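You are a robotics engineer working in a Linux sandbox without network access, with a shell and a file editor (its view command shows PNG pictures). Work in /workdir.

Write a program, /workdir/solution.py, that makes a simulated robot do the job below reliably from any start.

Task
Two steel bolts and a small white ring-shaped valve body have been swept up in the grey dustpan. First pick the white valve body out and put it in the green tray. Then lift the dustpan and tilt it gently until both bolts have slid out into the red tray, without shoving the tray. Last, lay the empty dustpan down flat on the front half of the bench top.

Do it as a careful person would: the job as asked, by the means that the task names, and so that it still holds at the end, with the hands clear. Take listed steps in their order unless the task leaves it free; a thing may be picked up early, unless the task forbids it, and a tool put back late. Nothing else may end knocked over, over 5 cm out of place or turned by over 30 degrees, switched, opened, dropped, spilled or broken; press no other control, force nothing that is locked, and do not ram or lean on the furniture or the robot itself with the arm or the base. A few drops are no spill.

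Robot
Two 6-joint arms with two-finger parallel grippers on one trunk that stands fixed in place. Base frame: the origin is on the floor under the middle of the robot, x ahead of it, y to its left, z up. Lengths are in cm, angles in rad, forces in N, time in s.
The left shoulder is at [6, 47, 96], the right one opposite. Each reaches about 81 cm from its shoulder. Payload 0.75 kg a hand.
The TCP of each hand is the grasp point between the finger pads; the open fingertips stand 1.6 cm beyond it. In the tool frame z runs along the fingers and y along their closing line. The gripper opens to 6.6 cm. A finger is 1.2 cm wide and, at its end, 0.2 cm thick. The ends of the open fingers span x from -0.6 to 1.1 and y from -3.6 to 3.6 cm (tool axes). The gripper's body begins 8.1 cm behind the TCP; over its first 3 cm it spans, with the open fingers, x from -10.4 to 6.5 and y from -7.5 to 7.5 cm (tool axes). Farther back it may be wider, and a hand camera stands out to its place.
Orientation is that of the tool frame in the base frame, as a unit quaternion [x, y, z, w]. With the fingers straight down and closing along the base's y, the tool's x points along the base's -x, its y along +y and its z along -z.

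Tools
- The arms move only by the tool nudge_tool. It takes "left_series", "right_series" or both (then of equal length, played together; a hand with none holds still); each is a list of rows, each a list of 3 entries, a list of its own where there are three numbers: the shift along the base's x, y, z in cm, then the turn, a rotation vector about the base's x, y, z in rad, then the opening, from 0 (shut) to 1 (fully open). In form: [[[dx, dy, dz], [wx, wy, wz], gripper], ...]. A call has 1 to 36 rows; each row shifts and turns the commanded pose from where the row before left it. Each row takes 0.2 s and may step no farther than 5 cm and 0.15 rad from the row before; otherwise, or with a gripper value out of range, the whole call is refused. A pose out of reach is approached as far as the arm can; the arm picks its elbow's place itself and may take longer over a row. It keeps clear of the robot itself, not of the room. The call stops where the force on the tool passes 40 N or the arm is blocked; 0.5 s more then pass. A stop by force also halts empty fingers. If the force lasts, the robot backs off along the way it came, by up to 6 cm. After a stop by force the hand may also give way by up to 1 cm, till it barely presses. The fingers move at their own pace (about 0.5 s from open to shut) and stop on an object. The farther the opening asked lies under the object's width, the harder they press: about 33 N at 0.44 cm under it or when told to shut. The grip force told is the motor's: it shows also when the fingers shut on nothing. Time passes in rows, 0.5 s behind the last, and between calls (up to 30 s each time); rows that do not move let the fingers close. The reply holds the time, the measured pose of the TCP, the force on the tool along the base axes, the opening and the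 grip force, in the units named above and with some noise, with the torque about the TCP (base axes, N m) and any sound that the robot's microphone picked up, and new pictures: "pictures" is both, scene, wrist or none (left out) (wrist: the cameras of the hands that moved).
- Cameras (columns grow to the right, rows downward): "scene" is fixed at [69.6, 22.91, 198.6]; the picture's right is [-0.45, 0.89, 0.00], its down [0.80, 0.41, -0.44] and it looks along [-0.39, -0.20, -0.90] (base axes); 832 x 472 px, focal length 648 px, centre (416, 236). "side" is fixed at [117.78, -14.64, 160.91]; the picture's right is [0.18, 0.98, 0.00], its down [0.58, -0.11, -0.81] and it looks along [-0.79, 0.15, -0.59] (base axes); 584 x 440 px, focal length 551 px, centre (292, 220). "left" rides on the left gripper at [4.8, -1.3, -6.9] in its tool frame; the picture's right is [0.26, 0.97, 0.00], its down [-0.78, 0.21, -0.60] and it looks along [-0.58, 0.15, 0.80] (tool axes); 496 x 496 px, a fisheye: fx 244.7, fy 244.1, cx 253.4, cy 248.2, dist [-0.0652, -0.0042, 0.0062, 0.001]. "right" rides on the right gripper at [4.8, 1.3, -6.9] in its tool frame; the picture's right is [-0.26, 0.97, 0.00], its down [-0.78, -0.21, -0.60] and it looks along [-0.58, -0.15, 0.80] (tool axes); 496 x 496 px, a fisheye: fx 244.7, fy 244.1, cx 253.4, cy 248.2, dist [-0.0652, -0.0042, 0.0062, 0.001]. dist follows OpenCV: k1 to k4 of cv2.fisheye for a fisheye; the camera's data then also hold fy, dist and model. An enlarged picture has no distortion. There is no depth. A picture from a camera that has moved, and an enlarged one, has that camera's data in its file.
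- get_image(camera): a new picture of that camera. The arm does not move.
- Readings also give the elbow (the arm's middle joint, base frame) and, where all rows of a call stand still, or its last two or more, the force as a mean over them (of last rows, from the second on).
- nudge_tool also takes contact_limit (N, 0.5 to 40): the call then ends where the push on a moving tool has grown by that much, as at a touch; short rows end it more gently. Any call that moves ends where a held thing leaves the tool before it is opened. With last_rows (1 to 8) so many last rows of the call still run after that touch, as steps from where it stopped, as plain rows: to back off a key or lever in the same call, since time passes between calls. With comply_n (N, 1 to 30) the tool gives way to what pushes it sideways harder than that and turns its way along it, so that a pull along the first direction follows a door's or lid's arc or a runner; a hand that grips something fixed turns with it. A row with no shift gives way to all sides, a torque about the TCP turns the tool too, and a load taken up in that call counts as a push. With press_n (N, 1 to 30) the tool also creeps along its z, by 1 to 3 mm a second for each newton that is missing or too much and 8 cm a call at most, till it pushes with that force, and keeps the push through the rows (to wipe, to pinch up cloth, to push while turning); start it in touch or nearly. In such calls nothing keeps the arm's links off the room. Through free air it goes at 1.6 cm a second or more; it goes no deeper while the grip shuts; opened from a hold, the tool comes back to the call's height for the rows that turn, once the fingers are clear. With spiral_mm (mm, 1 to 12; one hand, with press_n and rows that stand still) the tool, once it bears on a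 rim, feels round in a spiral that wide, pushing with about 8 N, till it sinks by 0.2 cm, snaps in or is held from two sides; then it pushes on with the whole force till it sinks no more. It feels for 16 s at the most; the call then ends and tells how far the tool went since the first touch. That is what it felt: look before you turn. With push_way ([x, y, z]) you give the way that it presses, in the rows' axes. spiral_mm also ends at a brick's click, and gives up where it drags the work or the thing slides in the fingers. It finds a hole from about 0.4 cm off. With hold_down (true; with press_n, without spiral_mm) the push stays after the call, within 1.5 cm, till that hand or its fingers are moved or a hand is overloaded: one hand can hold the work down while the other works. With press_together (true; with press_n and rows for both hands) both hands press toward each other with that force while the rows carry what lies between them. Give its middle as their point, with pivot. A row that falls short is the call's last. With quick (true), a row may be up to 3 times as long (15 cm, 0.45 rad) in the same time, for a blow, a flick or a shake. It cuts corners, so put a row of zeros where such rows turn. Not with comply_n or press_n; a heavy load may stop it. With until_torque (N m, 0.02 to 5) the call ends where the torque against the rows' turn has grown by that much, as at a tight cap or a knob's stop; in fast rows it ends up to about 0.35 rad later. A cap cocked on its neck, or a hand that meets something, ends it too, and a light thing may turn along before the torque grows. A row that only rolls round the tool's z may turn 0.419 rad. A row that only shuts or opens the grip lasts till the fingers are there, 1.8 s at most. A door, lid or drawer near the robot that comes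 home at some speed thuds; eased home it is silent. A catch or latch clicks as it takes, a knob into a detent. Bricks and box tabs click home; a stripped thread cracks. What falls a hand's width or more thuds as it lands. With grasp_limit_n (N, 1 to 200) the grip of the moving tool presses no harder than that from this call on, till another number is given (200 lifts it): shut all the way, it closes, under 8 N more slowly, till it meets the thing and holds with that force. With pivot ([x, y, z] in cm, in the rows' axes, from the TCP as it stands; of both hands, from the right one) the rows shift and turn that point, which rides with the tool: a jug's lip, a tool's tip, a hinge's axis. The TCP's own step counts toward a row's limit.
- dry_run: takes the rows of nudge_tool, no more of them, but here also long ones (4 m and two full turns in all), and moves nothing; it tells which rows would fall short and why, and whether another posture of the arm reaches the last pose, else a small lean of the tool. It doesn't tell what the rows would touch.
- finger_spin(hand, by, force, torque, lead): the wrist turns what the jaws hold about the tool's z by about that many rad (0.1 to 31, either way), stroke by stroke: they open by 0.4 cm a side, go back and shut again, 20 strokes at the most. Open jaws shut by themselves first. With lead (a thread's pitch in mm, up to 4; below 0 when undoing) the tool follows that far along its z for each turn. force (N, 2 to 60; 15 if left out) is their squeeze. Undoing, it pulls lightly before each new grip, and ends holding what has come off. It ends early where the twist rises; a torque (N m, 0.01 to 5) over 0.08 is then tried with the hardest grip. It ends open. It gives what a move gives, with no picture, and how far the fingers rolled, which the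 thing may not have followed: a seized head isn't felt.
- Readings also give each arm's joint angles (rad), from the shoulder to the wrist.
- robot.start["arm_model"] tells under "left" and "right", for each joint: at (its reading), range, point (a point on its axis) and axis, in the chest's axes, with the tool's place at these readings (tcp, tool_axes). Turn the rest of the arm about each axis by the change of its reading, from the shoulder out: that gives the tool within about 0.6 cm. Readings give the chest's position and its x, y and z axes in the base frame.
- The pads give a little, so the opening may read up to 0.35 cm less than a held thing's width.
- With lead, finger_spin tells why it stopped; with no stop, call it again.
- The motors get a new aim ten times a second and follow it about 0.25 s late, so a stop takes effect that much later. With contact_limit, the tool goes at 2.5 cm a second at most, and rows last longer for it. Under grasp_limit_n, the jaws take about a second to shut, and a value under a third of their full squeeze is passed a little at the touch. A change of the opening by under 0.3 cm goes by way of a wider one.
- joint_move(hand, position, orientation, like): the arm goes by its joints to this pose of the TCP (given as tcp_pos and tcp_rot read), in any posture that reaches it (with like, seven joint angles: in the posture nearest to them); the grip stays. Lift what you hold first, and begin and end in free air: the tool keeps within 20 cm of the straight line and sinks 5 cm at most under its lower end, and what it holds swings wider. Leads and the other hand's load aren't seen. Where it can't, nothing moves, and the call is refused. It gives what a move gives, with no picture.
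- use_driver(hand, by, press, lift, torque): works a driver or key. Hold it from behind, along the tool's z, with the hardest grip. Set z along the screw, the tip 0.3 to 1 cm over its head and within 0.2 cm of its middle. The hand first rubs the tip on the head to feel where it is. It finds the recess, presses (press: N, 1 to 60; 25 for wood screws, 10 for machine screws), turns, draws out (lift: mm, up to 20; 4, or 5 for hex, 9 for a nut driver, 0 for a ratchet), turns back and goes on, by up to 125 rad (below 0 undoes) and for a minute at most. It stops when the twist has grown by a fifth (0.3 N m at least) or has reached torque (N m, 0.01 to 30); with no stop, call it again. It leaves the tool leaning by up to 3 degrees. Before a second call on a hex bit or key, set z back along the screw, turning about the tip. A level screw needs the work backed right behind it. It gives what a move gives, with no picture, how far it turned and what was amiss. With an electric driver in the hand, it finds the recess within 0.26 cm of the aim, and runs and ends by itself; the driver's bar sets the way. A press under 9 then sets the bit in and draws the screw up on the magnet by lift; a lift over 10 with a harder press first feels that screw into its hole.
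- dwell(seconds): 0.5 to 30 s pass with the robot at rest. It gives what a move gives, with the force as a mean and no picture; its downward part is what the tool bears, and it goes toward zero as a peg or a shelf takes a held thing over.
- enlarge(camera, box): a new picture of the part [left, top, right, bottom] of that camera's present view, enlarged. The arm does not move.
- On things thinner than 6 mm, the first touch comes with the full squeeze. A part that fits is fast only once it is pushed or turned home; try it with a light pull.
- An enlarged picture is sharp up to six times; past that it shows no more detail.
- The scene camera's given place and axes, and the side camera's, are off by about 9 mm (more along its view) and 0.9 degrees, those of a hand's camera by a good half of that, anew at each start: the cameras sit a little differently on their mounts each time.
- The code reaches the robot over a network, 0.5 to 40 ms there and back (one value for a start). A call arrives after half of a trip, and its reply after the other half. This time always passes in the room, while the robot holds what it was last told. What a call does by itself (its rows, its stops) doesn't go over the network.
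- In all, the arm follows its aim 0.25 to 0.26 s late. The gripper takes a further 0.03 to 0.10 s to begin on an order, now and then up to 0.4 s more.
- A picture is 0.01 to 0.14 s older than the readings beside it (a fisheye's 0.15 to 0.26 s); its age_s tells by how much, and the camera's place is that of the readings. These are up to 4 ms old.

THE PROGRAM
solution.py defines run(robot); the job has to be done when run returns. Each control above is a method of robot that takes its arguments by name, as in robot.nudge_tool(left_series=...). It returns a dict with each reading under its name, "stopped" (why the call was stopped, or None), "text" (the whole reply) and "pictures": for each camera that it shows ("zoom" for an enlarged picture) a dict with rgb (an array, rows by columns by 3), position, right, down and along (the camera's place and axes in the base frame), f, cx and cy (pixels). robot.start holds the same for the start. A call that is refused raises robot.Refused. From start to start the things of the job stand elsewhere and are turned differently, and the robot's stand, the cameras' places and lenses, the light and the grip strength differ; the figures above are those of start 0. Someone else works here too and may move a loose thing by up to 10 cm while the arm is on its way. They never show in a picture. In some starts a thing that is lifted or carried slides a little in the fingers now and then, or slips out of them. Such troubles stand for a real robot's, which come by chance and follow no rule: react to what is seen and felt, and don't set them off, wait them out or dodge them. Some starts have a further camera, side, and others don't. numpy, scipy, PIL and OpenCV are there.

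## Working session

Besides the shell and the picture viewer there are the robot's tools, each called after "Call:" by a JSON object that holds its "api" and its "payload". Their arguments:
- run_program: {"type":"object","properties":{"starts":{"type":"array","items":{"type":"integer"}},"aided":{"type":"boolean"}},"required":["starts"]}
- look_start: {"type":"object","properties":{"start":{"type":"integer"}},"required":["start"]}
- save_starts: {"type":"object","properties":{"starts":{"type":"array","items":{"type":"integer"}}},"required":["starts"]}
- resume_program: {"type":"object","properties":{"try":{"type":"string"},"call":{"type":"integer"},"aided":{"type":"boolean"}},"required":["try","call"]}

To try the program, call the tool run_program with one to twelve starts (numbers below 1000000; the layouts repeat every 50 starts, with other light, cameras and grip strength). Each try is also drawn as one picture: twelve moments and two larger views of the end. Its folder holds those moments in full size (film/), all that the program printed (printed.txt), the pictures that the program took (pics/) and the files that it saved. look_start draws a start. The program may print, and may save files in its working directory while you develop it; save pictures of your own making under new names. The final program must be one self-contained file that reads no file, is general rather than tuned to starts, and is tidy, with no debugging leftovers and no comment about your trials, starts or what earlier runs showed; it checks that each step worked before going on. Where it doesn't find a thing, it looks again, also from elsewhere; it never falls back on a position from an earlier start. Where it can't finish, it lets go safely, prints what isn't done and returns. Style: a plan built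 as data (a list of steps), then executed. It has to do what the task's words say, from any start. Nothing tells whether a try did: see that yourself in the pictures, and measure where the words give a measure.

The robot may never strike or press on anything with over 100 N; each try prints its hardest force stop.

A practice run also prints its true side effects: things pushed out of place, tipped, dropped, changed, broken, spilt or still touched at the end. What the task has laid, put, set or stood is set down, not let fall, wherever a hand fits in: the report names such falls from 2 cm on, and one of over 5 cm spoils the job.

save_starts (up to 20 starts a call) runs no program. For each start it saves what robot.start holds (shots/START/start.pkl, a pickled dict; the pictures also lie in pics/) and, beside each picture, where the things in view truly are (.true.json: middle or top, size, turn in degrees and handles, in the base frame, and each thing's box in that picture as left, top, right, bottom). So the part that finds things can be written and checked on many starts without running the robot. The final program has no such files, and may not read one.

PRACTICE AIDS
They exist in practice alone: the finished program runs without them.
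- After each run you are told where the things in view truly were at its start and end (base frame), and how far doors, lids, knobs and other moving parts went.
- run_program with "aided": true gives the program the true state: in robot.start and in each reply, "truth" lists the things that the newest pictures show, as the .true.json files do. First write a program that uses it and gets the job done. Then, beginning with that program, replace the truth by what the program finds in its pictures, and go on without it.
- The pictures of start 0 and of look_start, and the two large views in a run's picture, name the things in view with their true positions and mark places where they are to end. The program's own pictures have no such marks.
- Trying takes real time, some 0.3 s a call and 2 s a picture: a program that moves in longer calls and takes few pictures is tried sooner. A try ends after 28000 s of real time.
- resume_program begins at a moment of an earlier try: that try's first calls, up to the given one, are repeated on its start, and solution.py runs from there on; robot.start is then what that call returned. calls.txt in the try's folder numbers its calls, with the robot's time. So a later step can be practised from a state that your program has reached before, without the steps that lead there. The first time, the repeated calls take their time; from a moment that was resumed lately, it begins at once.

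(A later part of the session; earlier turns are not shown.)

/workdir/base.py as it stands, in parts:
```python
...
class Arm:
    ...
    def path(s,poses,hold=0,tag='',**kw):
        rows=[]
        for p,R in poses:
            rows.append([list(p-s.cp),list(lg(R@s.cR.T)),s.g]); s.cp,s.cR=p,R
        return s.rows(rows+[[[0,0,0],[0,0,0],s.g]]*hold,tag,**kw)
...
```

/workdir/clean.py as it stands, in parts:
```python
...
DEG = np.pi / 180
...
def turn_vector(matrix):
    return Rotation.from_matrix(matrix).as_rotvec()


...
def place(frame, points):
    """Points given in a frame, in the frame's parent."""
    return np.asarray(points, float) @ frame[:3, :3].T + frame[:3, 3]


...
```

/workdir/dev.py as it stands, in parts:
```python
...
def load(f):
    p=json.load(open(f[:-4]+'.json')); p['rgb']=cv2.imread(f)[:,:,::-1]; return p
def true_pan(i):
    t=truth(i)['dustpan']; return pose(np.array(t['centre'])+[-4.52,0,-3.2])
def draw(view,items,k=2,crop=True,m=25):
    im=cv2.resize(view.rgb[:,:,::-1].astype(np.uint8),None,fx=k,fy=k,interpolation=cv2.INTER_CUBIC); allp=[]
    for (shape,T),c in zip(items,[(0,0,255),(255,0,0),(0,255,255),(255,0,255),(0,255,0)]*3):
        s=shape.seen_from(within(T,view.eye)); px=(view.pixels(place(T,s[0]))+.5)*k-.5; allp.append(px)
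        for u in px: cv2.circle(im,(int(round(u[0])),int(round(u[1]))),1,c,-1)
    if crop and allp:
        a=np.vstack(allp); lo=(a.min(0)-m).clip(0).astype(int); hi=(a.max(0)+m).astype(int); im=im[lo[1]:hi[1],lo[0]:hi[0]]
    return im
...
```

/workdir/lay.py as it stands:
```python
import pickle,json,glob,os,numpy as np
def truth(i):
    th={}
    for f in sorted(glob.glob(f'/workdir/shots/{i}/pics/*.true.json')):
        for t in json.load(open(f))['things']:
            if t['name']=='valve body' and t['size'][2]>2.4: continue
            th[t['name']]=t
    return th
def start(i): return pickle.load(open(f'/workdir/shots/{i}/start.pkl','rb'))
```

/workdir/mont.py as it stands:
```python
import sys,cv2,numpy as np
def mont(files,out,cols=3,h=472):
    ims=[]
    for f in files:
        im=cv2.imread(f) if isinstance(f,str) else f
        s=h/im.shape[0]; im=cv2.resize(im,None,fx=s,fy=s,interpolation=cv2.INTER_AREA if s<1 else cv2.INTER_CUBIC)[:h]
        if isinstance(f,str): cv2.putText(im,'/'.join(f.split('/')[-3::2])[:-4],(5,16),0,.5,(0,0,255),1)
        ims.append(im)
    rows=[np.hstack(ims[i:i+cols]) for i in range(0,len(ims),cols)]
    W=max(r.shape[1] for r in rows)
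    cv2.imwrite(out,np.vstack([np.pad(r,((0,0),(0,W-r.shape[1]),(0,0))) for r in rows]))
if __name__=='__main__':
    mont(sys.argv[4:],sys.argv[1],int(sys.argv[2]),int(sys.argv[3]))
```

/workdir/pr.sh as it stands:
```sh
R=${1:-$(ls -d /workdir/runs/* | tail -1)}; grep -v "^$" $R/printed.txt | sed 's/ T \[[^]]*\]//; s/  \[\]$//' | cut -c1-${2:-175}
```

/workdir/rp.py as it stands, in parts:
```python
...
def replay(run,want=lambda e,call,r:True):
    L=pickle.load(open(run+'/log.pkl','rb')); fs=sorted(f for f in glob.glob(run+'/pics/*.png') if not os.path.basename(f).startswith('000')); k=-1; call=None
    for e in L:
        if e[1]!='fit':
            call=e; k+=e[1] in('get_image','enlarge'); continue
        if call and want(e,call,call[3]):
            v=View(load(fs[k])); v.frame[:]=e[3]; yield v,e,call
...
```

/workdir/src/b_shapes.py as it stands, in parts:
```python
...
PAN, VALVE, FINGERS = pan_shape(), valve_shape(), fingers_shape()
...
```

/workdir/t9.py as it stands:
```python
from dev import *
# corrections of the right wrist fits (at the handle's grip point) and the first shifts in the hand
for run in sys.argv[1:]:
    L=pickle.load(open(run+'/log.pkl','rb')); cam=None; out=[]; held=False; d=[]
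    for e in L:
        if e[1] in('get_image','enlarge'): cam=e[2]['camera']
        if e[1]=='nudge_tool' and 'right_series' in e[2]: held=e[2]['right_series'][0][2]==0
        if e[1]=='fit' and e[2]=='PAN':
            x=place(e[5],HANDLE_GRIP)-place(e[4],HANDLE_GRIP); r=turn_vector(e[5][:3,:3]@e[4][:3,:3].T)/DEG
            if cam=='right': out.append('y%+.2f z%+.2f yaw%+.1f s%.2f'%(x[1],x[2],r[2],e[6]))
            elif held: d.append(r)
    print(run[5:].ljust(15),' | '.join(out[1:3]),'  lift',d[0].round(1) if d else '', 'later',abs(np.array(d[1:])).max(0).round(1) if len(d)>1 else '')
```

```bash
cd /workdir && cat src/d_sight.py; cat rp.py dev.py
```

```text
# ---------------------------------------------------------------- finding the things

class Setback(Exception):
    """A check has failed."""


def expect(condition, complaint):
    if not condition:
        raise Setback(complaint)


def leeway(level, height=0, tip=0, yaw=0):
    """How far a guessed pose may be off: shifts in cm, turns in degrees."""
    return np.array([level, level, height, tip * DEG, tip * DEG, yaw * DEG])


READING_ERROR = leeway(2.2, 1.2, 3, 3)  # how far a hand may truly be from where it is read
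CLOSE_ERROR = leeway(0.5, 0.7, 2, 1.2)  # the same, a short way from where its camera has corrected the reading


def doubt(view):
    return 0 if view.fisheye is None else READING_ERROR


class SceneCamera:
    def __init__(self, robot):
        self.robot = robot
        self.correction = pose()

    def wide(self):
        return View(self.robot.get_image(camera="scene")["pictures"]["scene"], self.correction)

    def zoom(self, points, margin):
        """An enlarged view of these points and so many cm around them."""
        whole = View(self.robot.start["pictures"]["scene"], self.correction)
        pixels = whole.pixels(np.reshape(points, (-1, 1, 3)) + ring(margin, 0, 12)).reshape(-1, 2)
        corners = *pixels.min(0).clip(0, whole.size - 80), *pixels.max(0).clip(80, whole.size)
        reply = self.robot.enlarge(camera="scene", box=[int(value) for value in corners])
        return View(reply["pictures"]["zoom"], self.correction)


def pan_travel(first, last):
    """How far the pan's corners lie apart in two poses, at the most."""
    return np.linalg.norm(place(last, PAN_BOX) - place(first, PAN_BOX), axis=1).max()


def ground_clearance(pan):
    return place(pan, PAN_BOX)[:, 2].min() - BENCH_Z


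def lies_flat(pan):
    return tilt(pan) < 2.5 * DEG and place(pan, LIP / 2)[2] < BENCH_Z + 0.8


def find_pan(guess, view):
    """Rough pose of the pan on the bench, from a wide search around the guess, or None."""
    spread = np.array([10, 14, 0, 0, 0, 0.25]) + doubt(view)
    pan, share = Edges(view, PAN).fit(laid_flat(guess, BENCH_Z), spread, LIP / 2, tries=20000)
    return pan if share > 0.5 else None


def find_valve(spots, view):
    """Pose of the valve body near one of these spots, or None."""
    edges = Edges(view, VALVE)
    for spot in spots:
        guess = at_height(pose(spot), BENCH_Z + PAN_FLOOR + VALVE_HEIGHT / 2)
        valve, share = edges.fit(guess, leeway(6) + doubt(view), tries=12000)
        if share > 0.72 and apart(guess, valve)[0] < 15:
            return laid_flat(valve, guess[2, 3])
    return None


def find_tray(colour, last, view):
    """Pose of the tray, or None. Near its last pose it is found even if mostly hidden."""
    tint, corners = view.tint(colour), tray_corners(colour)
    labels, _ = ndimage.label(tint > 0.15)
    guesses = [] if last is None else [(last, leeway(0.2, yaw=1)), (last, leeway(5, yaw=12))]
    for label in np.argsort(-np.bincount(labels.ravel())[1:])[:3] + 1:
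        spots = view.point(np.argwhere(labels == label)[:, ::-1], BENCH_Z + corners[:, 2].mean())
        middle, sides, angle = cv2.minAreaRect(spots[:, :2].astype(np.float32))
        if min(sides) > 11.5 and 15 < max(sides) < 28:
            yaw = (angle + 90 * (sides[1] > sides[0])) * DEG
            guesses.append((pose((*middle, BENCH_Z), turn(yaw * Z)), leeway(1, yaw=5)))
    edges = Edges(view, TRAYS[colour])
    for guess, spread in guesses:
        tray, share = edges.fit(guess, spread + doubt(view))
        inside = labels[view.covered(place(tray, corners * (1.06, 1.08, 1))) & (labels > 0)]
        if share > (0.2 if guess is last else 0.45) and len(inside) > 0.97 * np.isin(labels, np.unique(inside)).sum():
            return tray
    return None


def floor_spots(view, frame, corners, margin):
    """A grid of points just over the floor of an open box, and which of them are in sight."""
    low, high, rim = corners[0, :2] + margin, corners[-1, :2] - margin, corners[-1, 2]
    spots, eye = grid(*map(np.arange, low, high, (CELL, CELL)), 1.0), within(frame, view.eye)
    at_rim = (spots + (eye - spots) * (rim - 1) / (eye[2] - 1))[..., :2]
    hidden = view.sample(np.uint8(view.hidden), place(frame, spots)) > 0
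    return spots, ((low < at_rim) & (at_rim < high)).all(-1) & ~hidden


def count_in_tray(view, colour, tray, least, most):
    """How many things of another colour lie in the tray, if each covers between least and most cm2."""
    spots, in_sight = floor_spots(view, tray, TRAY_BOXES[colour], 0.45)
    tint = view.sample(view.tint(colour), place(tray, spots))
    covered = ndimage.binary_opening(in_sight & (tint < 0.5 * np.median(tint)))
    groups, _ = ndimage.label(ndimage.maximum_filter(covered, round(1.8 / CELL)))
    return sum(int(np.ceil(area / most)) for area in np.bincount(groups[covered]) * CELL ** 2 if area > least)


def things_in_pan(view, pan):
    """Points, in the pan's frame, of the bright things that lie on its floor or its lip."""
    spots, in_sight = floor_spots(view, pan, PAN_BOX, (2.0, 1.2))
    light = ndimage.gaussian_filter(view.sample(view.lightness(), place(pan, spots)), 1)
    plain = in_sight & (spots[..., 0] < LIP_START - 1.2)
    over_shade = light - ndimage.minimum_filter(np.where(plain, light, np.inf), round(1.8 / CELL))
    contrast = np.where(plain, over_shade, ndimage.white_tophat(light, round(2.6 / CELL)))
    shine = (light - np.median(light)) * (in_sight & (contrast > 0.28))
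    labels, _ = ndimage.label(shine > 0.25 * np.median(np.r_[0, shine[shine > 0]]))
    return spots[(labels > 0) & (np.bincount(labels.ravel())[labels] * CELL ** 2 > 0.6)]


def clutter_around(view, home, pan):
    """Points on the bench, around the pan's home, that dark or coloured things other than the pan cover."""
    spots = place(home, grid(np.arange(-2, PAN_LENGTH + 5, 0.5), np.arange(-27, 27, 0.5), 1.0))
    darkest = view.sample(view.rgb.min(2), spots)
    outside = view.sample(np.uint8(view.covered(place(pan, PAN.samples[:, 0]))), spots) == 0
    return spots[ndimage.binary_opening(outside & (darkest < 0.65 * np.percentile(darkest, 80)), iterations=2)]


from dev import *
def replay(run,want=lambda e,call,r:True):
    L=pickle.load(open(run+'/log.pkl','rb')); fs=sorted(f for f in glob.glob(run+'/pics/*.png') if not os.path.basename(f).startswith('000')); k=-1; call=None
    for e in L:
        if e[1]!='fit':
            call=e; k+=e[1] in('get_image','enlarge'); continue
        if call and want(e,call,call[3]):
            v=View(load(fs[k])); v.frame[:]=e[3]; yield v,e,call
if __name__=='__main__':
    ims=[draw(v,[(globals()[e[2]],e[5])],2,False) for v,e,c in replay(sys.argv[1],lambda e,c,r:c[2]['camera']!='scene')]
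    mont(ims,'pics/b.png',4,560)
import glob,pickle,time,json,sys,os
for f in sorted(glob.glob('/workdir/src/[a-f]_*.py')): exec(compile(open(f).read(),f,'exec'))
from lay import truth,start
from mont import mont
np.set_printoptions(precision=2,suppress=True,linewidth=200)
def load(f):
    p=json.load(open(f[:-4]+'.json')); p['rgb']=cv2.imread(f)[:,:,::-1]; return p
def true_pan(i):
    t=truth(i)['dustpan']; return pose(np.array(t['centre'])+[-4.52,0,-3.2])
def draw(view,items,k=2,crop=True,m=25):
    im=cv2.resize(view.rgb[:,:,::-1].astype(np.uint8),None,fx=k,fy=k,interpolation=cv2.INTER_CUBIC); allp=[]
    for (shape,T),c in zip(items,[(0,0,255),(255,0,0),(0,255,255),(255,0,255),(0,255,0)]*3):
        s=shape.seen_from(within(T,view.eye)); px=(view.pixels(place(T,s[0]))+.5)*k-.5; allp.append(px)
        for u in px: cv2.circle(im,(int(round(u[0])),int(round(u[1]))),1,c,-1)
    if crop and allp:
        a=np.vstack(allp); lo=(a.min(0)-m).clip(0).astype(int); hi=(a.max(0)+m).astype(int); im=im[lo[1]:hi[1],lo[0]:hi[0]]
    return im
def ps(T): return '%s %s'%(T[:3,3],Rotation.from_matrix(T[:3,:3]).as_euler('ZYX',degrees=True).round(1))
def rd(r,h): return pose(r[h+'_tcp_pos'],Rotation.from_quat(r[h+'_tcp_rot']).as_matrix())
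```

```bash
cd /workdir && cat > t20.py <<'E'
from rp import *
run=sys.argv[1]; idx=[int(x) for x in sys.argv[2:]]
l=[(v,e,c) for v,e,c in replay(run,lambda e,c,r:c[2]['camera']=='right' and e[2]=='PAN')]
ims=[]
for i in idx:
    v,e,c=l[i]
    im=draw(v,[(PAN,e[5])],2,False).copy(); cv2.putText(im,'#%d %.2f'%(c[0],e[6]),(10,40),0,1.,(0,0,255),2); ims.append(im)
mont(ims,'pics/b.png',3,660)
E
python3 t20.py runs/027_start619 0 5 10 1 15 16; grep -a "Could not let go" runs/027_start619/printed.txt
```

```text
Could not let go: the right arm stopped in row 12 (right hand): the force on the tool passed its limit at 40 N (the readings are from after the stop) (hand on the robot's body); the commanded pose is now the measured one
```

View /workdir/pics/b.png

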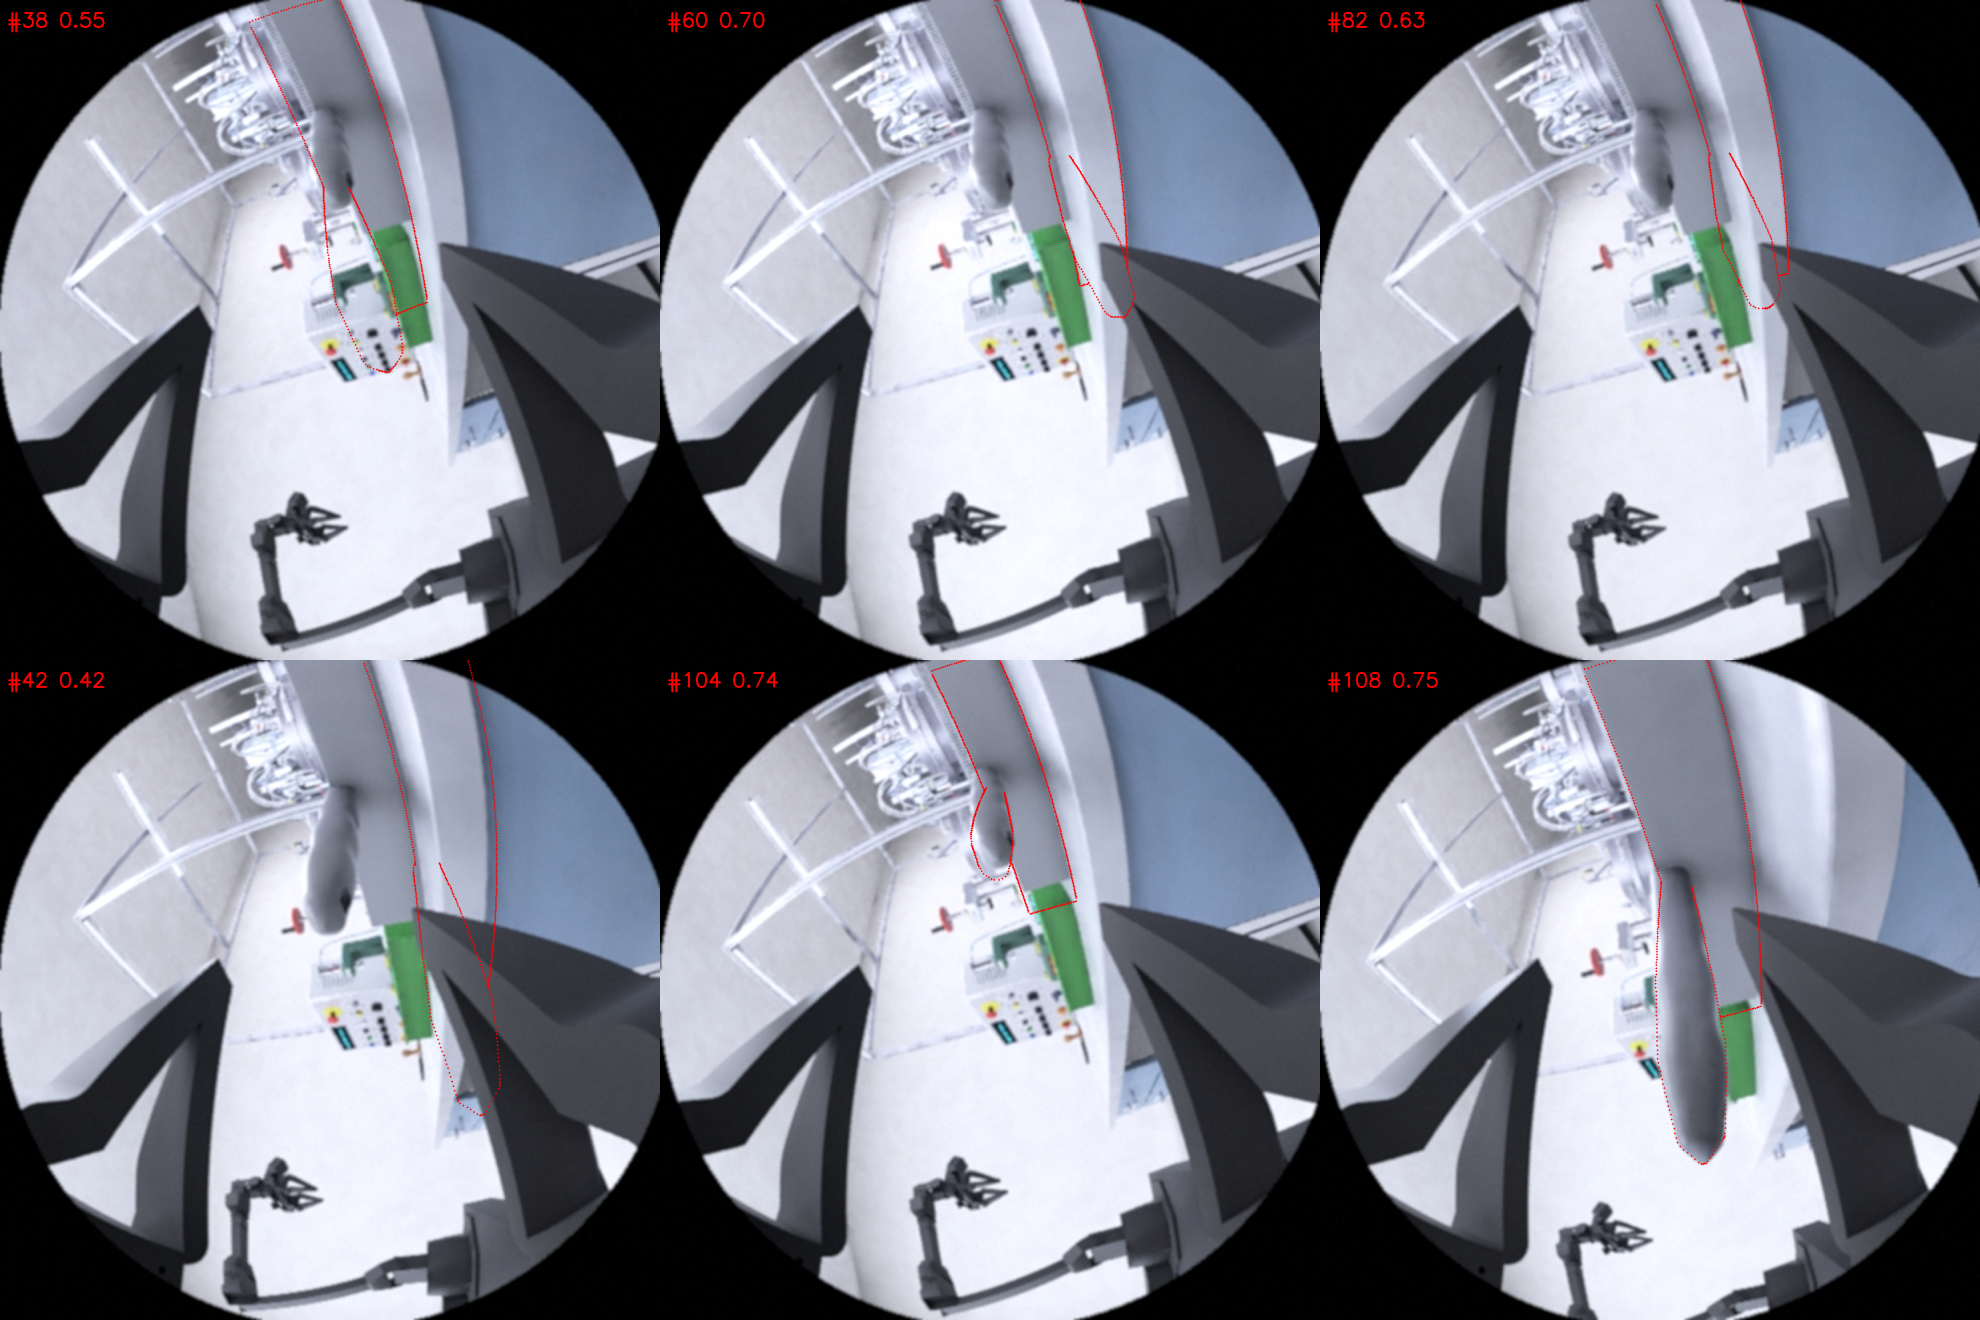

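```bash
cd /workdir && cat > t21.py <<'E'
from dev import *
rows=[];seen=set()
for run in sorted(glob.glob('runs/0*')):
    if not os.path.exists(run+'/log.pkl'): continue
    st=int(run.split('start')[1].split('_')[0])
    if st in seen: continue
    try: L=pickle.load(open(run+'/log.pkl','rb'))
    except Exception: continue
    cam=None;l=r=s=None
    for e in L:
        if e[1]!='fit': cam=e[2].get('camera') if isinstance(e[2],dict) else None; continue
        if e[2]!='PAN': continue
        if cam=='left' and l is None: l=e
        if cam=='right' and r is None and e[6]>0.72: r=e
    if l is None or r is None: continue
    seen.add(st)
    tp=true_pan(st%50)
    def d(e):
        eye=e[3][:3,3]; true=place(e[4]@np.linalg.inv(e[5]),eye); return np.r_[eye-true,turn_vector(e[5][:3,:3]@e[4][:3,:3].T)/DEG]
    rows.append(np.r_[st,(tp[:3,3]-l[4][:3,3])[:2],d(l),d(r)])
R=np.array(rows); print(len(R)); print('mean',R.mean(0)[1:]); print('sd  ',R.std(0)[1:]); print('min ',R.min(0)[1:]); print('max ',R.max(0)[1:])
print('left-scene',(R[:,3:5]-R[:,1:3]).mean(0),(R[:,3:5]-R[:,1:3]).std(0)); print('right-scene',(R[:,9:11]-R[:,1:3]).mean(0),(R[:,9:11]-R[:,1:3]).std(0))
for k in (0,.5,.7,1): print(k,(R[:,9:11]-k*R[:,3:5]).std(0))
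print(R[np.argsort(-np.hypot(R[:,9],R[:,10]))[:6]])
E
python3 t21.py; for s in 614 623 637; do echo == $s; sh pr.sh runs/027_start$s 150 | awk '/^== pour_bolts/{p=1} /^== release_pan/{p=0} p' | grep -v "find_tray\|things_in\|enlarge\|miss" | head -60; break; done
```

```text
== 614
== pour_bolts
  #53 t111 nudge r [-4.57 -6.71 -0.17] -> [ 23.69  -3.28 101.5 ] F [  1.  18. -10.] w 2.17 
  #54 t112 nudge r [-0.16  0.38 -2.04] -> [ 23.49  -3.6  100.93] F [  1. -13.  -2.] w 2.17 
  #55 t114 nudge r [ 0.06  0.34 -0.39] -> [ 23.47  -3.25 100.62] F [  1. -15.   0.] w 2.17 
     fit PAN [29.54 -5.37 95.74][-9.3 -2.9  1.2] d [ 0.21 -0.05 -0.22] [0.4 0.7 0. ] share 0.94
  #57 t119 nudge r [-4.62 -6.99  0.93] -> [ 18.86  -9.62 100.57] F [ -2.  16. -11.] w 2.17 
  #58 t120 nudge r [-0.05 -0.21 -0.05] -> [ 18.82 -10.06 100.5 ] F [  1.   5. -12.] w 2.17 
     fit PAN [ 24.76 -13.4   95.38][-18.6  -2.6   0.9] d [ 0.2  -0.1  -0.29] [0.4 0.6 0.1] share 0.92
  #60 t125 nudge r [-4.83 -6.36 -0.02] -> [ 13.95 -16.16 101.07] F [ -2.  10. -11.] w 2.17 
  #61 t126 nudge r [ 0.   -0.12 -1.07] -> [ 13.89 -16.52 100.79] F [-2.  3. -2.] w 2.17 
     fit PAN [ 19.5  -21.09  95.35][-27.6  -2.3   0.7] d [ 0.14 -0.17 -0.42] [ 0.6  0.9 -0.1] share 0.92
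  #63 t132 nudge r [0.82 0.1  3.88] -> [ 14.58 -16.44 103.75] F [ -2.   0. -12.] w 2.17 
     fit PAN [ 19.47 -20.56  97.62][-27.2   6.6  -0.2] d [0.14 0.17 0.44] [ 0.5 -0.7  0.3] share 0.91
  #65 t137 nudge r [ 1.45 -0.78  2.3 ] -> [ 15.96 -17.18 106.04] F [ -2.   2. -11.] w 2.17 
  #66 t139 nudge r [ 0.13 -0.25 -0.19] -> [ 16.17 -17.32 106.04] F [-5. 14. -5.] w 2.17 
     fit PAN [ 20.33 -20.87  99.3 ][-26.7  15.2   0.7] d [0.12 0.12 0.36] [ 0.3 -0.7  0.3] share 0.92
  #68 t147 nudge r [ 1.02 -0.36  2.61] -> [ 17.23 -17.67 108.62] F [-1.  3. -9.] w 2.17 
     fit PAN [ 20.89 -21.02 101.64][-26.8  20.2   0.1] d [0.09 0.05 0.25] [ 0.3 -0.4  0.2] share 0.90
  #70 t150 nudge r [ 0.72 -0.42 -0.63] -> [ 17.82 -17.86 108.3 ] F [-4. 15. -1.] w 2.17 
     fit PAN [ 21.36 -21.16 101.24][-27.1  21.1  -0. ] d [-0.01  0.04  0.  ] [0. 0. 0.] share 0.89
  #72 t158 nudge r [ 1.53 -0.61  2.71] -> [ 19.41 -18.56 110.68] F [-3.  4. -7.] w 2.17 
     fit PAN [ 22.38 -21.56 103.45][-27.3  26.7  -0.4] d [0.12 0.07 0.32] [ 0.2 -0.6  0.2] share 0.88
  #74 t162 nudge r [0. 0. 2.] -> [ 19.37 -18.4  112.45] F [  2.   1. -12.] w 2.17 
  #75 t168 nudge r [ -4.62   2.35 -13.92] -> [ 14.99 -16.54  99.81] F [ 2. -2.  1.] w 2.16 
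  #76 t169 nudge r [-0.27  0.41 -0.07] -> [ 14.72 -16.22  99.67] F [  4. -14.   1.] w 2.16 
  #77 t170 nudge r [ 0.1  -0.26  0.7 ] -> [ 14.73 -16.39  99.56] F [ -2.   3. -10.] w 2.16 
     fit PAN [ 20.67 -21.4   94.23][-28.2  -2.2  -2. ] d [ 0.48 -0.76 -1.24] [-0.9  2.1 -1.2] share 0.90
== check_pan_empty
== take_pan
== lay_pan_down
  #79 get_image scene 
     choose_resting_place [-1. -2.  0.]
  #80 t175 nudge r [-0.13 -0.14  1.13] -> [ 14.76 -16.48 100.41] F [  0.   4. -12.] w 2.16 
  #81 t176 nudge r [-0.13 -0.16  0.23] -> [ 14.59 -16.48 100.8 ] F [ -2.  13. -10.] w 2.16 
     fit PAN [ 20.64 -21.36  95.51][-28.1  -3.2   0.2] d [-0.06 -0.06 -0.03] [-0.3 -0.2 -0.1] share 0.91
  #83 t181 nudge r [ 4.2   6.2  -0.69] -> [ 18.68 -10.83 100.84] F [ -0. -14.   1.] w 2.16 
     fit PAN [ 25.13 -14.47  95.85][-18.6  -3.8  -0.4] d [-0.19  0.12  0.32] [-0.3 -0.7  0.1] share 0.92
  #85 t185 nudge r [ 4.52  6.05 -0.14] -> [ 23.21  -4.82 100.39] F [ -2. -14.   0.] w 2.16 
  #86 t187 nudge r [-0.   -0.06  0.88] -> [ 23.21  -4.62 100.56] F [-1. -4. -5.] w 2.16 
     fit PAN [30.06 -6.93 95.79][-8.7 -3.8 -0.7] d [0.04 0.08 0.29] [-0.2 -0.6  0.2] share 0.94
  #88 t192 nudge r [ 4.54  5.91 -0.79] -> [ 27.78   1.15 100.21] F [ -2. -14.   1.] w 2.16 
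  #89 t193 nudge r [-0.03  0.01  0.09] -> [ 27.82   1.31 100.43] F [-0. -7.  2.] w 2.16 
     fit PAN [34.56  0.32 95.62][ 0.7 -3.2 -0.4] d [-0.22  0.01  0.12] [-0.5 -0.6  0. ] share 0.93
  #91 t198 nudge r [ 0.39 -0.33 -5.97] -> [28.2   1.02 94.94] F [-1.  2.  3.] w 2.16 
     fit PAN [34.81  0.01 89.58][ 0.5 -0.3  0.2] d [ 0.08 -0.02 -0.21] [0.2 0.3 0. ] share 0.92
  #93 t202 nudge r [-0.07  0.43 -1.45] -> [28.21  1.21 93.24] F [  0. -15.   5.] w 2.16 
     fit PAN [34.87  0.11 87.84][ 0.2 -0.6 -0.1] d [ 0.06 -0.02 -0.02] [ 0.2 -0.4 -0. ] share 0.90
  #95 t205 nudge r [0. 0. 0.] -> [28.19  1.33 93.3 ] F [ 1. -7.  3.] w 5.16 Traceback (most recent call last):
  File "/workdir/t21.py", line 11, in <module>
    if e[1]!='fit': cam=e[2].get('camera') if isinstance(e[2],dict) else None; continue
                                                         ~^^^
IndexError: tuple index out of range
```

```bash
cd /workdir && sed -i "s/if e\[1\]!='fit': cam=e\[2\].get('camera') if isinstance(e\[2\],dict) else None; continue/if len(e)<3: continue\n        if e[1]!='fit': cam=e[2].get('camera') if isinstance(e[2],dict) else None; continue/" t21.py; python3 t21.py; for r in runs/027* runs/021*; do echo -n "$r "; grep -a "^  #\|^==" $r/printed.txt | awk '/^==/{if(n)printf "%s:%d ",name,n; name=$2;n=0;next}{n++}END{print ""}'; done
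```

```text
runs/027_start609 survey:6 pick_valve:13 set_valve_down:5 release_valve:4 check_valve_in_tray:1 take_pan:17 pour_bolts:22 lay_pan_down:12 release_pan:5 survey:2 check_valve_in_tray:1 
runs/027_start612 survey:6 pick_valve:12 set_valve_down:5 release_valve:4 check_valve_in_tray:1 take_pan:17 pour_bolts:17 lay_pan_down:10 release_pan:5 survey:2 check_valve_in_tray:1 
runs/027_start614 survey:6 pick_valve:13 set_valve_down:5 release_valve:4 check_valve_in_tray:1 take_pan:23 pour_bolts:26 lay_pan_down:17 release_pan:5 survey:2 check_valve_in_tray:1 
runs/027_start619 survey:6 pick_valve:13 set_valve_down:8 release_valve:4 check_valve_in_tray:1 take_pan:16 release_pan:5 take_pan:17 release_pan:5 take_pan:18 release_pan:2 take_pan:19 pour_bolts:30 lay_pan_down:12 release_pan:5 survey:2 check_valve_in_tray:1 
runs/027_start620 survey:6 pick_valve:15 set_valve_down:5 release_valve:4 check_valve_in_tray:1 take_pan:17 pour_bolts:17 lay_pan_down:10 release_pan:5 survey:2 check_valve_in_tray:1 
runs/027_start621 survey:6 pick_valve:12 set_valve_down:5 release_valve:4 check_valve_in_tray:1 take_pan:17 pour_bolts:20 lay_pan_down:10 release_pan:5 survey:2 check_valve_in_tray:1 
runs/027_start622 survey:6 pick_valve:12 set_valve_down:5 release_valve:4 check_valve_in_tray:1 take_pan:16 pour_bolts:21 lay_pan_down:12 release_pan:5 survey:2 check_valve_in_tray:1 
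runs/027_start623 survey:6 pick_valve:12 set_valve_down:5 release_valve:4 check_valve_in_tray:1 take_pan:16 pour_bolts:35 lay_pan_down:13 release_pan:5 survey:2 check_valve_in_tray:1 
runs/027_start624 survey:6 pick_valve:12 set_valve_down:5 release_valve:4 check_valve_in_tray:1 take_pan:16 pour_bolts:19 lay_pan_down:10 release_pan:5 survey:2 check_valve_in_tray:1 
runs/027_start637 survey:6 pick_valve:12 set_valve_down:5 release_valve:4 check_valve_in_tray:1 take_pan:19 pour_bolts:30 lay_pan_down:15 release_pan:5 survey:2 check_valve_in_tray:1 
runs/021_start101 survey:6 pick_valve:12 set_valve_down:5 release_valve:4 check_valve_in_tray:1 lift_pan:17 pour_bolts:18 lay_pan_down:11 release_pan:5 survey:2 check_valve_in_tray:1 
runs/021_start152 survey:6 pick_valve:13 set_valve_down:5 release_valve:4 check_valve_in_tray:1 lift_pan:20 pour_bolts:19 lay_pan_down:13 release_pan:5 survey:2 check_valve_in_tray:1 
runs/021_start206 survey:6 pick_valve:13 set_valve_down:5 release_valve:4 check_valve_in_tray:1 lift_pan:17 pour_bolts:23 lay_pan_down:11 release_pan:5 survey:2 check_valve_in_tray:1 
runs/021_start257 survey:6 pick_valve:13 set_valve_down:5 release_valve:4 check_valve_in_tray:1 lift_pan:20 pour_bolts:16 lay_pan_down:11 release_pan:5 survey:2 check_valve_in_tray:1 
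runs/021_start27 survey:6 pick_valve:13 set_valve_down:6 release_valve:4 check_valve_in_tray:1 lift_pan:20 pour_bolts:19 lay_pan_down:11 release_pan:5 survey:2 check_valve_in_tray:1 
runs/021_start308 survey:6 pick_valve:13 set_valve_down:5 release_valve:4 check_valve_in_tray:1 lift_pan:18 pour_bolts:18 lay_pan_down:9 release_pan:5 survey:2 check_valve_in_tray:1 
runs/021_start32 survey:6 pick_valve:12 set_valve_down:5 release_valve:4 check_valve_in_tray:1 lift_pan:17 pour_bolts:23 lay_pan_down:10 release_pan:5 survey:2 check_valve_in_tray:1 
runs/021_start360 survey:6 pick_valve:12 set_valve_down:5 release_valve:4 check_valve_in_tray:1 lift_pan:17 pour_bolts:18 lay_pan_down:13 release_pan:5 survey:2 check_valve_in_tray:1 
runs/021_start39 survey:6 pick_valve:12 set_valve_down:5 release_valve:4 check_valve_in_tray:1 lift_pan:17 pour_bolts:21 lay_pan_down:10 release_pan:5 survey:2 check_valve_in_tray:1 
runs/021_start411 survey:6 pick_valve:12 set_valve_down:5 release_valve:4 check_valve_in_tray:1 lift_pan:17 pour_bolts:19 lay_pan_down:11 release_pan:5 survey:2 check_valve_in_tray:1 
runs/021_start465 survey:6 pick_valve:13 set_valve_down:5 release_valve:4 check_valve_in_tray:1 lift_pan:16 pour_bolts:20 lay_pan_down:10 release_pan:5 survey:2 check_valve_in_tray:1 
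runs/021_start50 survey:6 pick_valve:12 set_valve_down:5 release_valve:4 check_valve_in_tray:1 lift_pan:19 pour_bolts:17 lay_pan_down:9 release_pan:5 survey:2 check_valve_in_tray:1 Traceback (most recent call last):
  File "/workdir/t21.py", line 12, in <module>
    if e[1]!='fit': cam=e[2].get('camera') if isinstance(e[2],dict) else None; continue
       ~^^^
KeyError: 1
```

```bash
cd /workdir && sed -i "s/if len(e)<3: continue/if not isinstance(e,tuple) or len(e)<3: continue/" t21.py; python3 t21.py; for s in 623; do echo == $s; sh pr.sh runs/027_start$s 130 | awk '/^== pour_bolts/{p=1} /^== check_pan_empty/{p=0} p' | grep -v "find_tray\|things_in\|enlarge" | head -70; done
```

```text
60
mean [ 0.2   0.09  0.48  0.03 -0.16  0.5   0.54 -0.45  0.37  0.17  0.13 -0.35 -0.41  0.29]
sd   [1.26 1.21 1.31 1.18 0.24 2.35 1.74 2.36 1.2  1.4  0.37 1.53 1.77 2.58]
min  [-3.05 -3.44 -2.46 -3.54 -1.69 -4.16 -3.47 -5.86 -2.13 -6.42 -0.82 -4.24 -5.58 -6.63]
max  [3.05 2.4  3.37 2.26 0.15 5.6  3.51 4.36 5.53 3.58 1.03 2.77 3.96 7.53]
left-scene [ 0.28 -0.06] [0.37 0.31]
right-scene [0.17 0.08] [1.02 1.12]
0 [1.2 1.4]
0.5 [0.93 1.14]
0.7 [0.93 1.11]
1 [1.07 1.15]
[[619.     3.05  -3.3    3.23  -3.22  -0.14   1.37   2.32   0.82   5.53  -6.42   0.58  -3.51   0.59  -0.42]
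 [622.    -1.75   2.4   -1.28   2.26  -0.06  -1.    -0.66  -1.04  -1.92   3.58  -0.14   0.81  -0.56   3.47]
 [ 53.     0.98  -3.44   1.55  -3.54  -0.21   4.74  -0.86  -3.87   1.48  -3.32   0.24  -0.16  -0.27  -1.52]
 [152.     2.42   0.28   3.37   0.4   -0.2    2.07  -0.73  -5.7    2.33   2.46   0.92  -2.29  -5.51   5.53]
 [637.     2.64  -0.03   2.76  -0.27  -0.18   2.78  -0.34  -0.05   1.56   2.41  -0.15  -0.04  -0.59   7.4 ]
 [ 66.     0.77  -0.5    0.92  -0.6   -0.     2.77  -0.2   -1.81   2.34  -1.29   0.09   1.33  -0.48  -2.81]]
== 623
== pour_bolts
  #45 t99 nudge r [-0.27 -0.39 -0.69] -> [ 20.5   -9.58 100.46] F [0. 1. 5.] w 2.25 
       miss [0.01 0.03 0.49]
     fit PAN [ 26.97 -10.57  95.91][ 2.8 -2.7  0.1] d [ 0.04 -0.01 -0.02] [-0.1  0.1 -0. ] share 0.87
  #47 t104 nudge r [-1.4  -5.39  0.07] -> [ 19.09 -15.23 100.45] F [  5. -13.   2.] w 2.25 
       miss [-0.04 -0.    0.15]
  #48 t106 nudge r [ 0.06 -0.05  0.25] -> [ 19.1  -15.27 100.38] F [ 2. -6. -6.] w 2.25 
       miss [-0.03 -0.04  0.08]
     fit PAN [ 25.04 -18.61  95.88][-15.3  -3.5   0.1] d [-0.21 -0.07 -0.05] [-0.2  0.  -0. ] share 0.88
  #50 t111 nudge r [-1.23 -5.73 -0.48] -> [ 17.68 -20.62 100.23] F [ 0.  0. -3.] w 2.25 
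       miss [-0.17  0.32  0.03]
  #51 t113 nudge r [ 0.21 -0.48 -0.06] -> [ 17.83 -20.97 100.23] F [-2.  7. -3.] w 2.25 
       miss [-0.02 -0.03  0.03]
     fit PAN [ 22.5  -26.32  95.79][-33.2  -3.   -0.1] d [-0.19 -0.02  0.08] [-0.1  0.4  0. ] share 0.86
  #53 t118 nudge r [-1.07 -5.72 -0.02] -> [ 16.89 -26.23 100.01] F [  0.  19. -10.] w 2.25 
       miss [0.14 0.4  0.1 ]
  #54 t120 nudge r [-0.14 -0.4  -0.1 ] -> [ 16.89 -26.38  99.99] F [  3.  23. -11.] w 2.25 
       miss [0.14 0.25 0.08]
     fit PAN [ 19.9  -33.18  95.59][-50.1  -3.    0. ] d [-0.14 -0.01  0.03] [-0.3  0.6  0.5] share 0.89
  #56 t125 nudge r [ 0.53 -0.74  3.07] -> [ 17.3  -27.55 103.02] F [  3.   8. -12.] w 2.26 
       miss [-0.17 -0.18  0.  ]
  #57 t126 nudge r [ 0.17  0.18 -0.  ] -> [ 17.37 -27.62 102.94] F [  1.   5. -12.] w 2.27 
       miss [-0.1  -0.25 -0.08]
  #58 t128 nudge r [ 0.1   0.24 -0.  ] -> [ 17.38 -27.6  102.96] F [-2.  5. -8.] w 2.26 
       miss [-0.09 -0.23 -0.06]
  #59 t130 nudge r [ 0.08  0.26 -0.18] -> [ 17.46 -27.34 103.11] F [-2.  8. -1.] w 2.26 
       miss [-0.01  0.03  0.09]
     fit PAN [ 20.2 -33.2  97.4][-47.7   7.    1.2] d [ 0.35  0.39 -0.17] [ 1.  -1.1  3.1] share 0.86
  #61 t133 nudge r [ 0.   -0.   -0.01] -> [ 17.58 -27.48 103.11] F [  2. -13.  -2.] w 2.26 
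       miss [ 0.09 -0.01 -0.05]
     fit PAN [ 20.02 -33.51  97.33][-50.1   7.    0.6] d [-0.04  0.01 -0.07] [-0. -0. -0.] share 0.90
  #63 t138 nudge r [ 0.83 -1.28  2.86] -> [ 18.29 -28.56 105.49] F [ -2.  -0. -11.] w 2.25 
       miss [-0.09  0.04 -0.08]
     fit PAN [ 20.03 -34.07  98.93][-51.3  14.5  -0.3] d [-0.06  0.06 -0.06] [-0.   0.2  0.3] share 0.89
  #65 t147 nudge r [ 1.02 -1.17  2.79] -> [ 19.24 -29.57 108.27] F [ -1.   2. -11.] w 2.25 
       miss [-0.07  0.16 -0.01]
     fit PAN [ 20.5  -34.39 101.1 ][-51.3  21.   -0.5] d [ 0.01  0.11 -0.04] [-0.2 -0.   0.4] share 0.88
  #67 t155 nudge r [ 1.08 -2.03  2.56] -> [ 20.35 -31.6  110.81] F [ -3.   1. -11.] w 2.25 
       miss [ 0.03  0.   -0.02]
     fit PAN [ 21.17 -35.74 103.08][-51.   27.   -0.1] d [ 0.    0.07 -0.14] [-0.   0.   0.3] share 0.87
  #69 t159 nudge r [0. 0. 2.] -> [ 20.4  -31.45 112.73] F [  0.   1. -12.] w 2.24 
       miss [ 0.05  0.15 -0.08]
  #70 t165 nudge r [ -3.59   4.38 -12.89] -> [ 17.13 -27.08 100.79] F [3. 6. 5.] w 2.16 
       miss [0.31 0.27 0.37]
  #71 t166 nudge r [-0.31 -0.27 -0.37] -> [ 16.92 -27.12 100.58] F [ 6. 14.  8.] w 2.16 
       miss [0.1  0.23 0.16]
  #72 t168 nudge r [-0.12 -0.15 -0.15] -> [ 16.89 -27.15 100.41] F [10. 11.  6.] w 2.17 
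       miss [ 0.07  0.2  -0.01]
  #73 t169 nudge r [-0.07 -0.2   0.4 ] -> [ 16.78 -27.3  100.31] F [ 8. 15. -6.] w 2.18 
       miss [-0.04  0.05 -0.11]
     fit PAN [ 20.38 -34.16  96.51][-45.7  -8.   -2.4] d [ 0.72 -0.21  1.13] [-5.  -1.6  4.8] share 0.89
  #75 t173 nudge r [-0.08  0.26 -0.36] -> [ 16.32 -27.78  99.66] F [ 1. -3. -8.] w 2.16 
       miss [-0.39 -0.66 -0.26]
  #76 t175 nudge r [0.39 0.67 0.22] -> [ 16.64 -27.25  99.84] F [-2. -2. -8.] w 2.16 
       miss [-0.07 -0.13 -0.08]
     fit PAN [ 20.69 -33.02  95.31][-39.2  -3.    2.7] d [ 1.13  1.1  -0.01] [ 1.2 -1.9 12.6] share 0.89
  #78 t179 nudge r [ 0.24  0.14 -0.27] -> [ 16.96 -27.01  99.97] F [  2. -13.   1.] w 2.17 
       miss [0.06 0.18 0.01]
     fit PAN [ 20.1  -33.35  95.33][-45.9  -1.8   0.9] d [ 0.27  0.4  -0.12] [1.2 0.3 4.4] share 0.88
```

```bash
cd /workdir && sh pr.sh runs/027_start623 130 | awk '/^== check_pan_empty/{p=1} /^== survey/{p=0} p' | grep -v "find_tray\|things_in\|enlarge" | head -40; cat > t22.py <<'E'
from rp import *
run=sys.argv[1]; idx=[int(x) for x in sys.argv[2:]]
ims=[]
for v,e,c in replay(run,lambda e,c,r:c[0] in idx and e[2]=='PAN'):
    im=draw(v,[(PAN,e[5])][:0],1,False).copy(); cv2.putText(im,'#%d %.2f'%(c[0],e[6]),(10,40),0,1.,(0,0,255),2); ims.append(im)
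mont(ims,'pics/b.png',3,660)
E
python3 t22.py runs/027_start623 55 60 68 74 77 79; python3 t9.py runs/027*
```

```text
== check_pan_empty
== take_pan
== lay_pan_down
  #80 get_image scene 
     choose_resting_place [-1.   -2.25  0.  ]
  #81 t185 nudge r [ 1.49  5.2  -0.01] -> [ 18.46 -22.02  99.87] F [ 2. -6.  0.] w 2.17 
       miss [ 0.01 -0.21 -0.09]
  #82 t186 nudge r [0.01 0.04 0.46] -> [ 18.47 -21.82  99.91] F [-0.  1. -6.] w 2.17 
       miss [ 0.02 -0.01 -0.05]
     fit PAN [ 23.08 -26.85  95.32][-30.5  -2.5   0.6] d [ 0.16  0.11 -0.03] [ 0.1 -0.2  0.1] share 0.90
  #84 t192 nudge r [ 1.45  5.17 -0.3 ] -> [ 19.8  -16.65  99.86] F [-2. -0.  0.] w 2.17 
       miss [-0.12  0.04 -0.09]
     fit PAN [ 25.46 -19.94  95.18][-14.6  -2.3   0.8] d [ 0.18  0.07 -0.04] [ 0.3 -0.3 -0. ] share 0.91
  #86 t197 nudge r [1.46 4.8  0.85] -> [ 21.26 -11.59  99.81] F [-3. 11. -9.] w 2.17 
       miss [ 0.03  0.07 -0.25]
     fit PAN [ 27.45 -13.05  95.16][ 0.8 -2.7 -0. ] d [ 0.12  0.07 -0.01] [ 0.2 -0.1 -0. ] share 0.87
  #88 t202 nudge r [ 0.05 -0.04 -6.18] -> [ 21.29 -11.73  94.7 ] F [-1. -0.  3.] w 2.17 
       miss [-0.03 -0.02  0.23]
     fit PAN [ 27.38 -13.2   89.74][ 0.9 -0.5  0.1] d [ 0.08 -0.04 -0.02] [ 0.1 -0.2 -0. ] share 0.90
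  #90 t206 nudge r [-0.08  0.34 -1.75] -> [ 21.29 -11.71  93.01] F [  1. -14.   7.] w 2.16 
       miss [ 0.04 -0.04  0.19]
     fit PAN [ 27.41 -13.29  88.01][ 0.5 -0.7  0. ] d [ 0.06 -0.06  0.01] [-0.  -0.6 -0.2] share 0.88
  #92 t209 nudge r [0. 0. 0.] -> [ 21.29 -11.66  92.96] F [  2. -13.   6.] w 5.16 
== release_pan
  #93 t211 nudge r [-2.94 -4.21  0.97] -> [ 18.52 -15.58  93.2 ] F [ -1.  14. -12.] w 5.16 
       miss [0.2  0.1  0.04]
  #94 t214 nudge r [-5.16 -4.14  0.76] -> [ 13.29 -19.62  94.23] F [ -4.  13. -10.] w 5.16 
       miss [-0.07  0.1   0.27]
  #95 t216 nudge r [-0.11  0.25  5.15] -> [ 13.14 -19.61  99.15] F [  2.  -2. -11.] w 5.16 
       miss [-0.15  0.01 -0.16]
  #96 t218 nudge r [ 0.    0.   12.16] -> [ 13.03 -19.2  111.31] F [ -0.   0. -10.] w 5.16 
       miss [-0.11  0.41  0.  ]
  #97 t222 joint r  -> [ 23.28 -60.14 116.02] F [ 3.  0. -7.] w 5.16 
== check_pan_empty
== check_valve_in_tray
     count_in_tray 1
== check_bolts_in_tray
     count_in_tray 2
cpu 75
027_start609    y+0.03 z-0.11 yaw-0.4 s0.81   lift [ 0.1 -0.8  0.1] later [1.1 1.3 0.2]
027_start612    y+0.03 z+0.03 yaw+0.1 s0.82   lift [-0.3 -0.7  0.1] later [0.8 0.5 2.3]
027_start614    y+0.30 z+0.68 yaw-1.2 s0.83 | y-0.45 z-0.12 yaw+0.4 s0.79   lift [ 0.6 -1.4 -0.4] later [0.9 2.1 1.2]
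027_start619    y+0.25 z-3.90 yaw-0.6 s0.42 | y-0.49 z-1.28 yaw-1.3 s0.47   lift [-2.   3.1  1. ] later [0.8 3.4 2.5]
027_start620    y+0.03 z+0.07 yaw+0.0 s0.87   lift [-0.1  0.2  0.3] later [0.6 1.5 1.6]
027_start621    y+0.01 z+0.02 yaw-0.2 s0.89   lift [-0.2 -1.1  1.7] later [1.1 0.9 1.4]
027_start622    y+0.07 z+0.06 yaw-0.1 s0.81   lift [ 0.3  0.  -0.2] later [1.1 2.5 1.1]
027_start623    y-0.03 z-0.02 yaw+0.1 s0.85   lift [-1.8  4.1  2.2] later [ 5.   1.9 12.6]
027_start624    y-0.04 z-0.03 yaw-0.0 s0.85   lift [-0.3 -0.3  0.6] later [0.7 1.4 0.8]
027_start637    y+0.01 z-0.16 yaw-0.1 s0.83 | y+0.03 z+0.01 yaw-0.1 s0.81   lift [-0.9  3.1  1.7] later [1.3 2.6 0.5]
```

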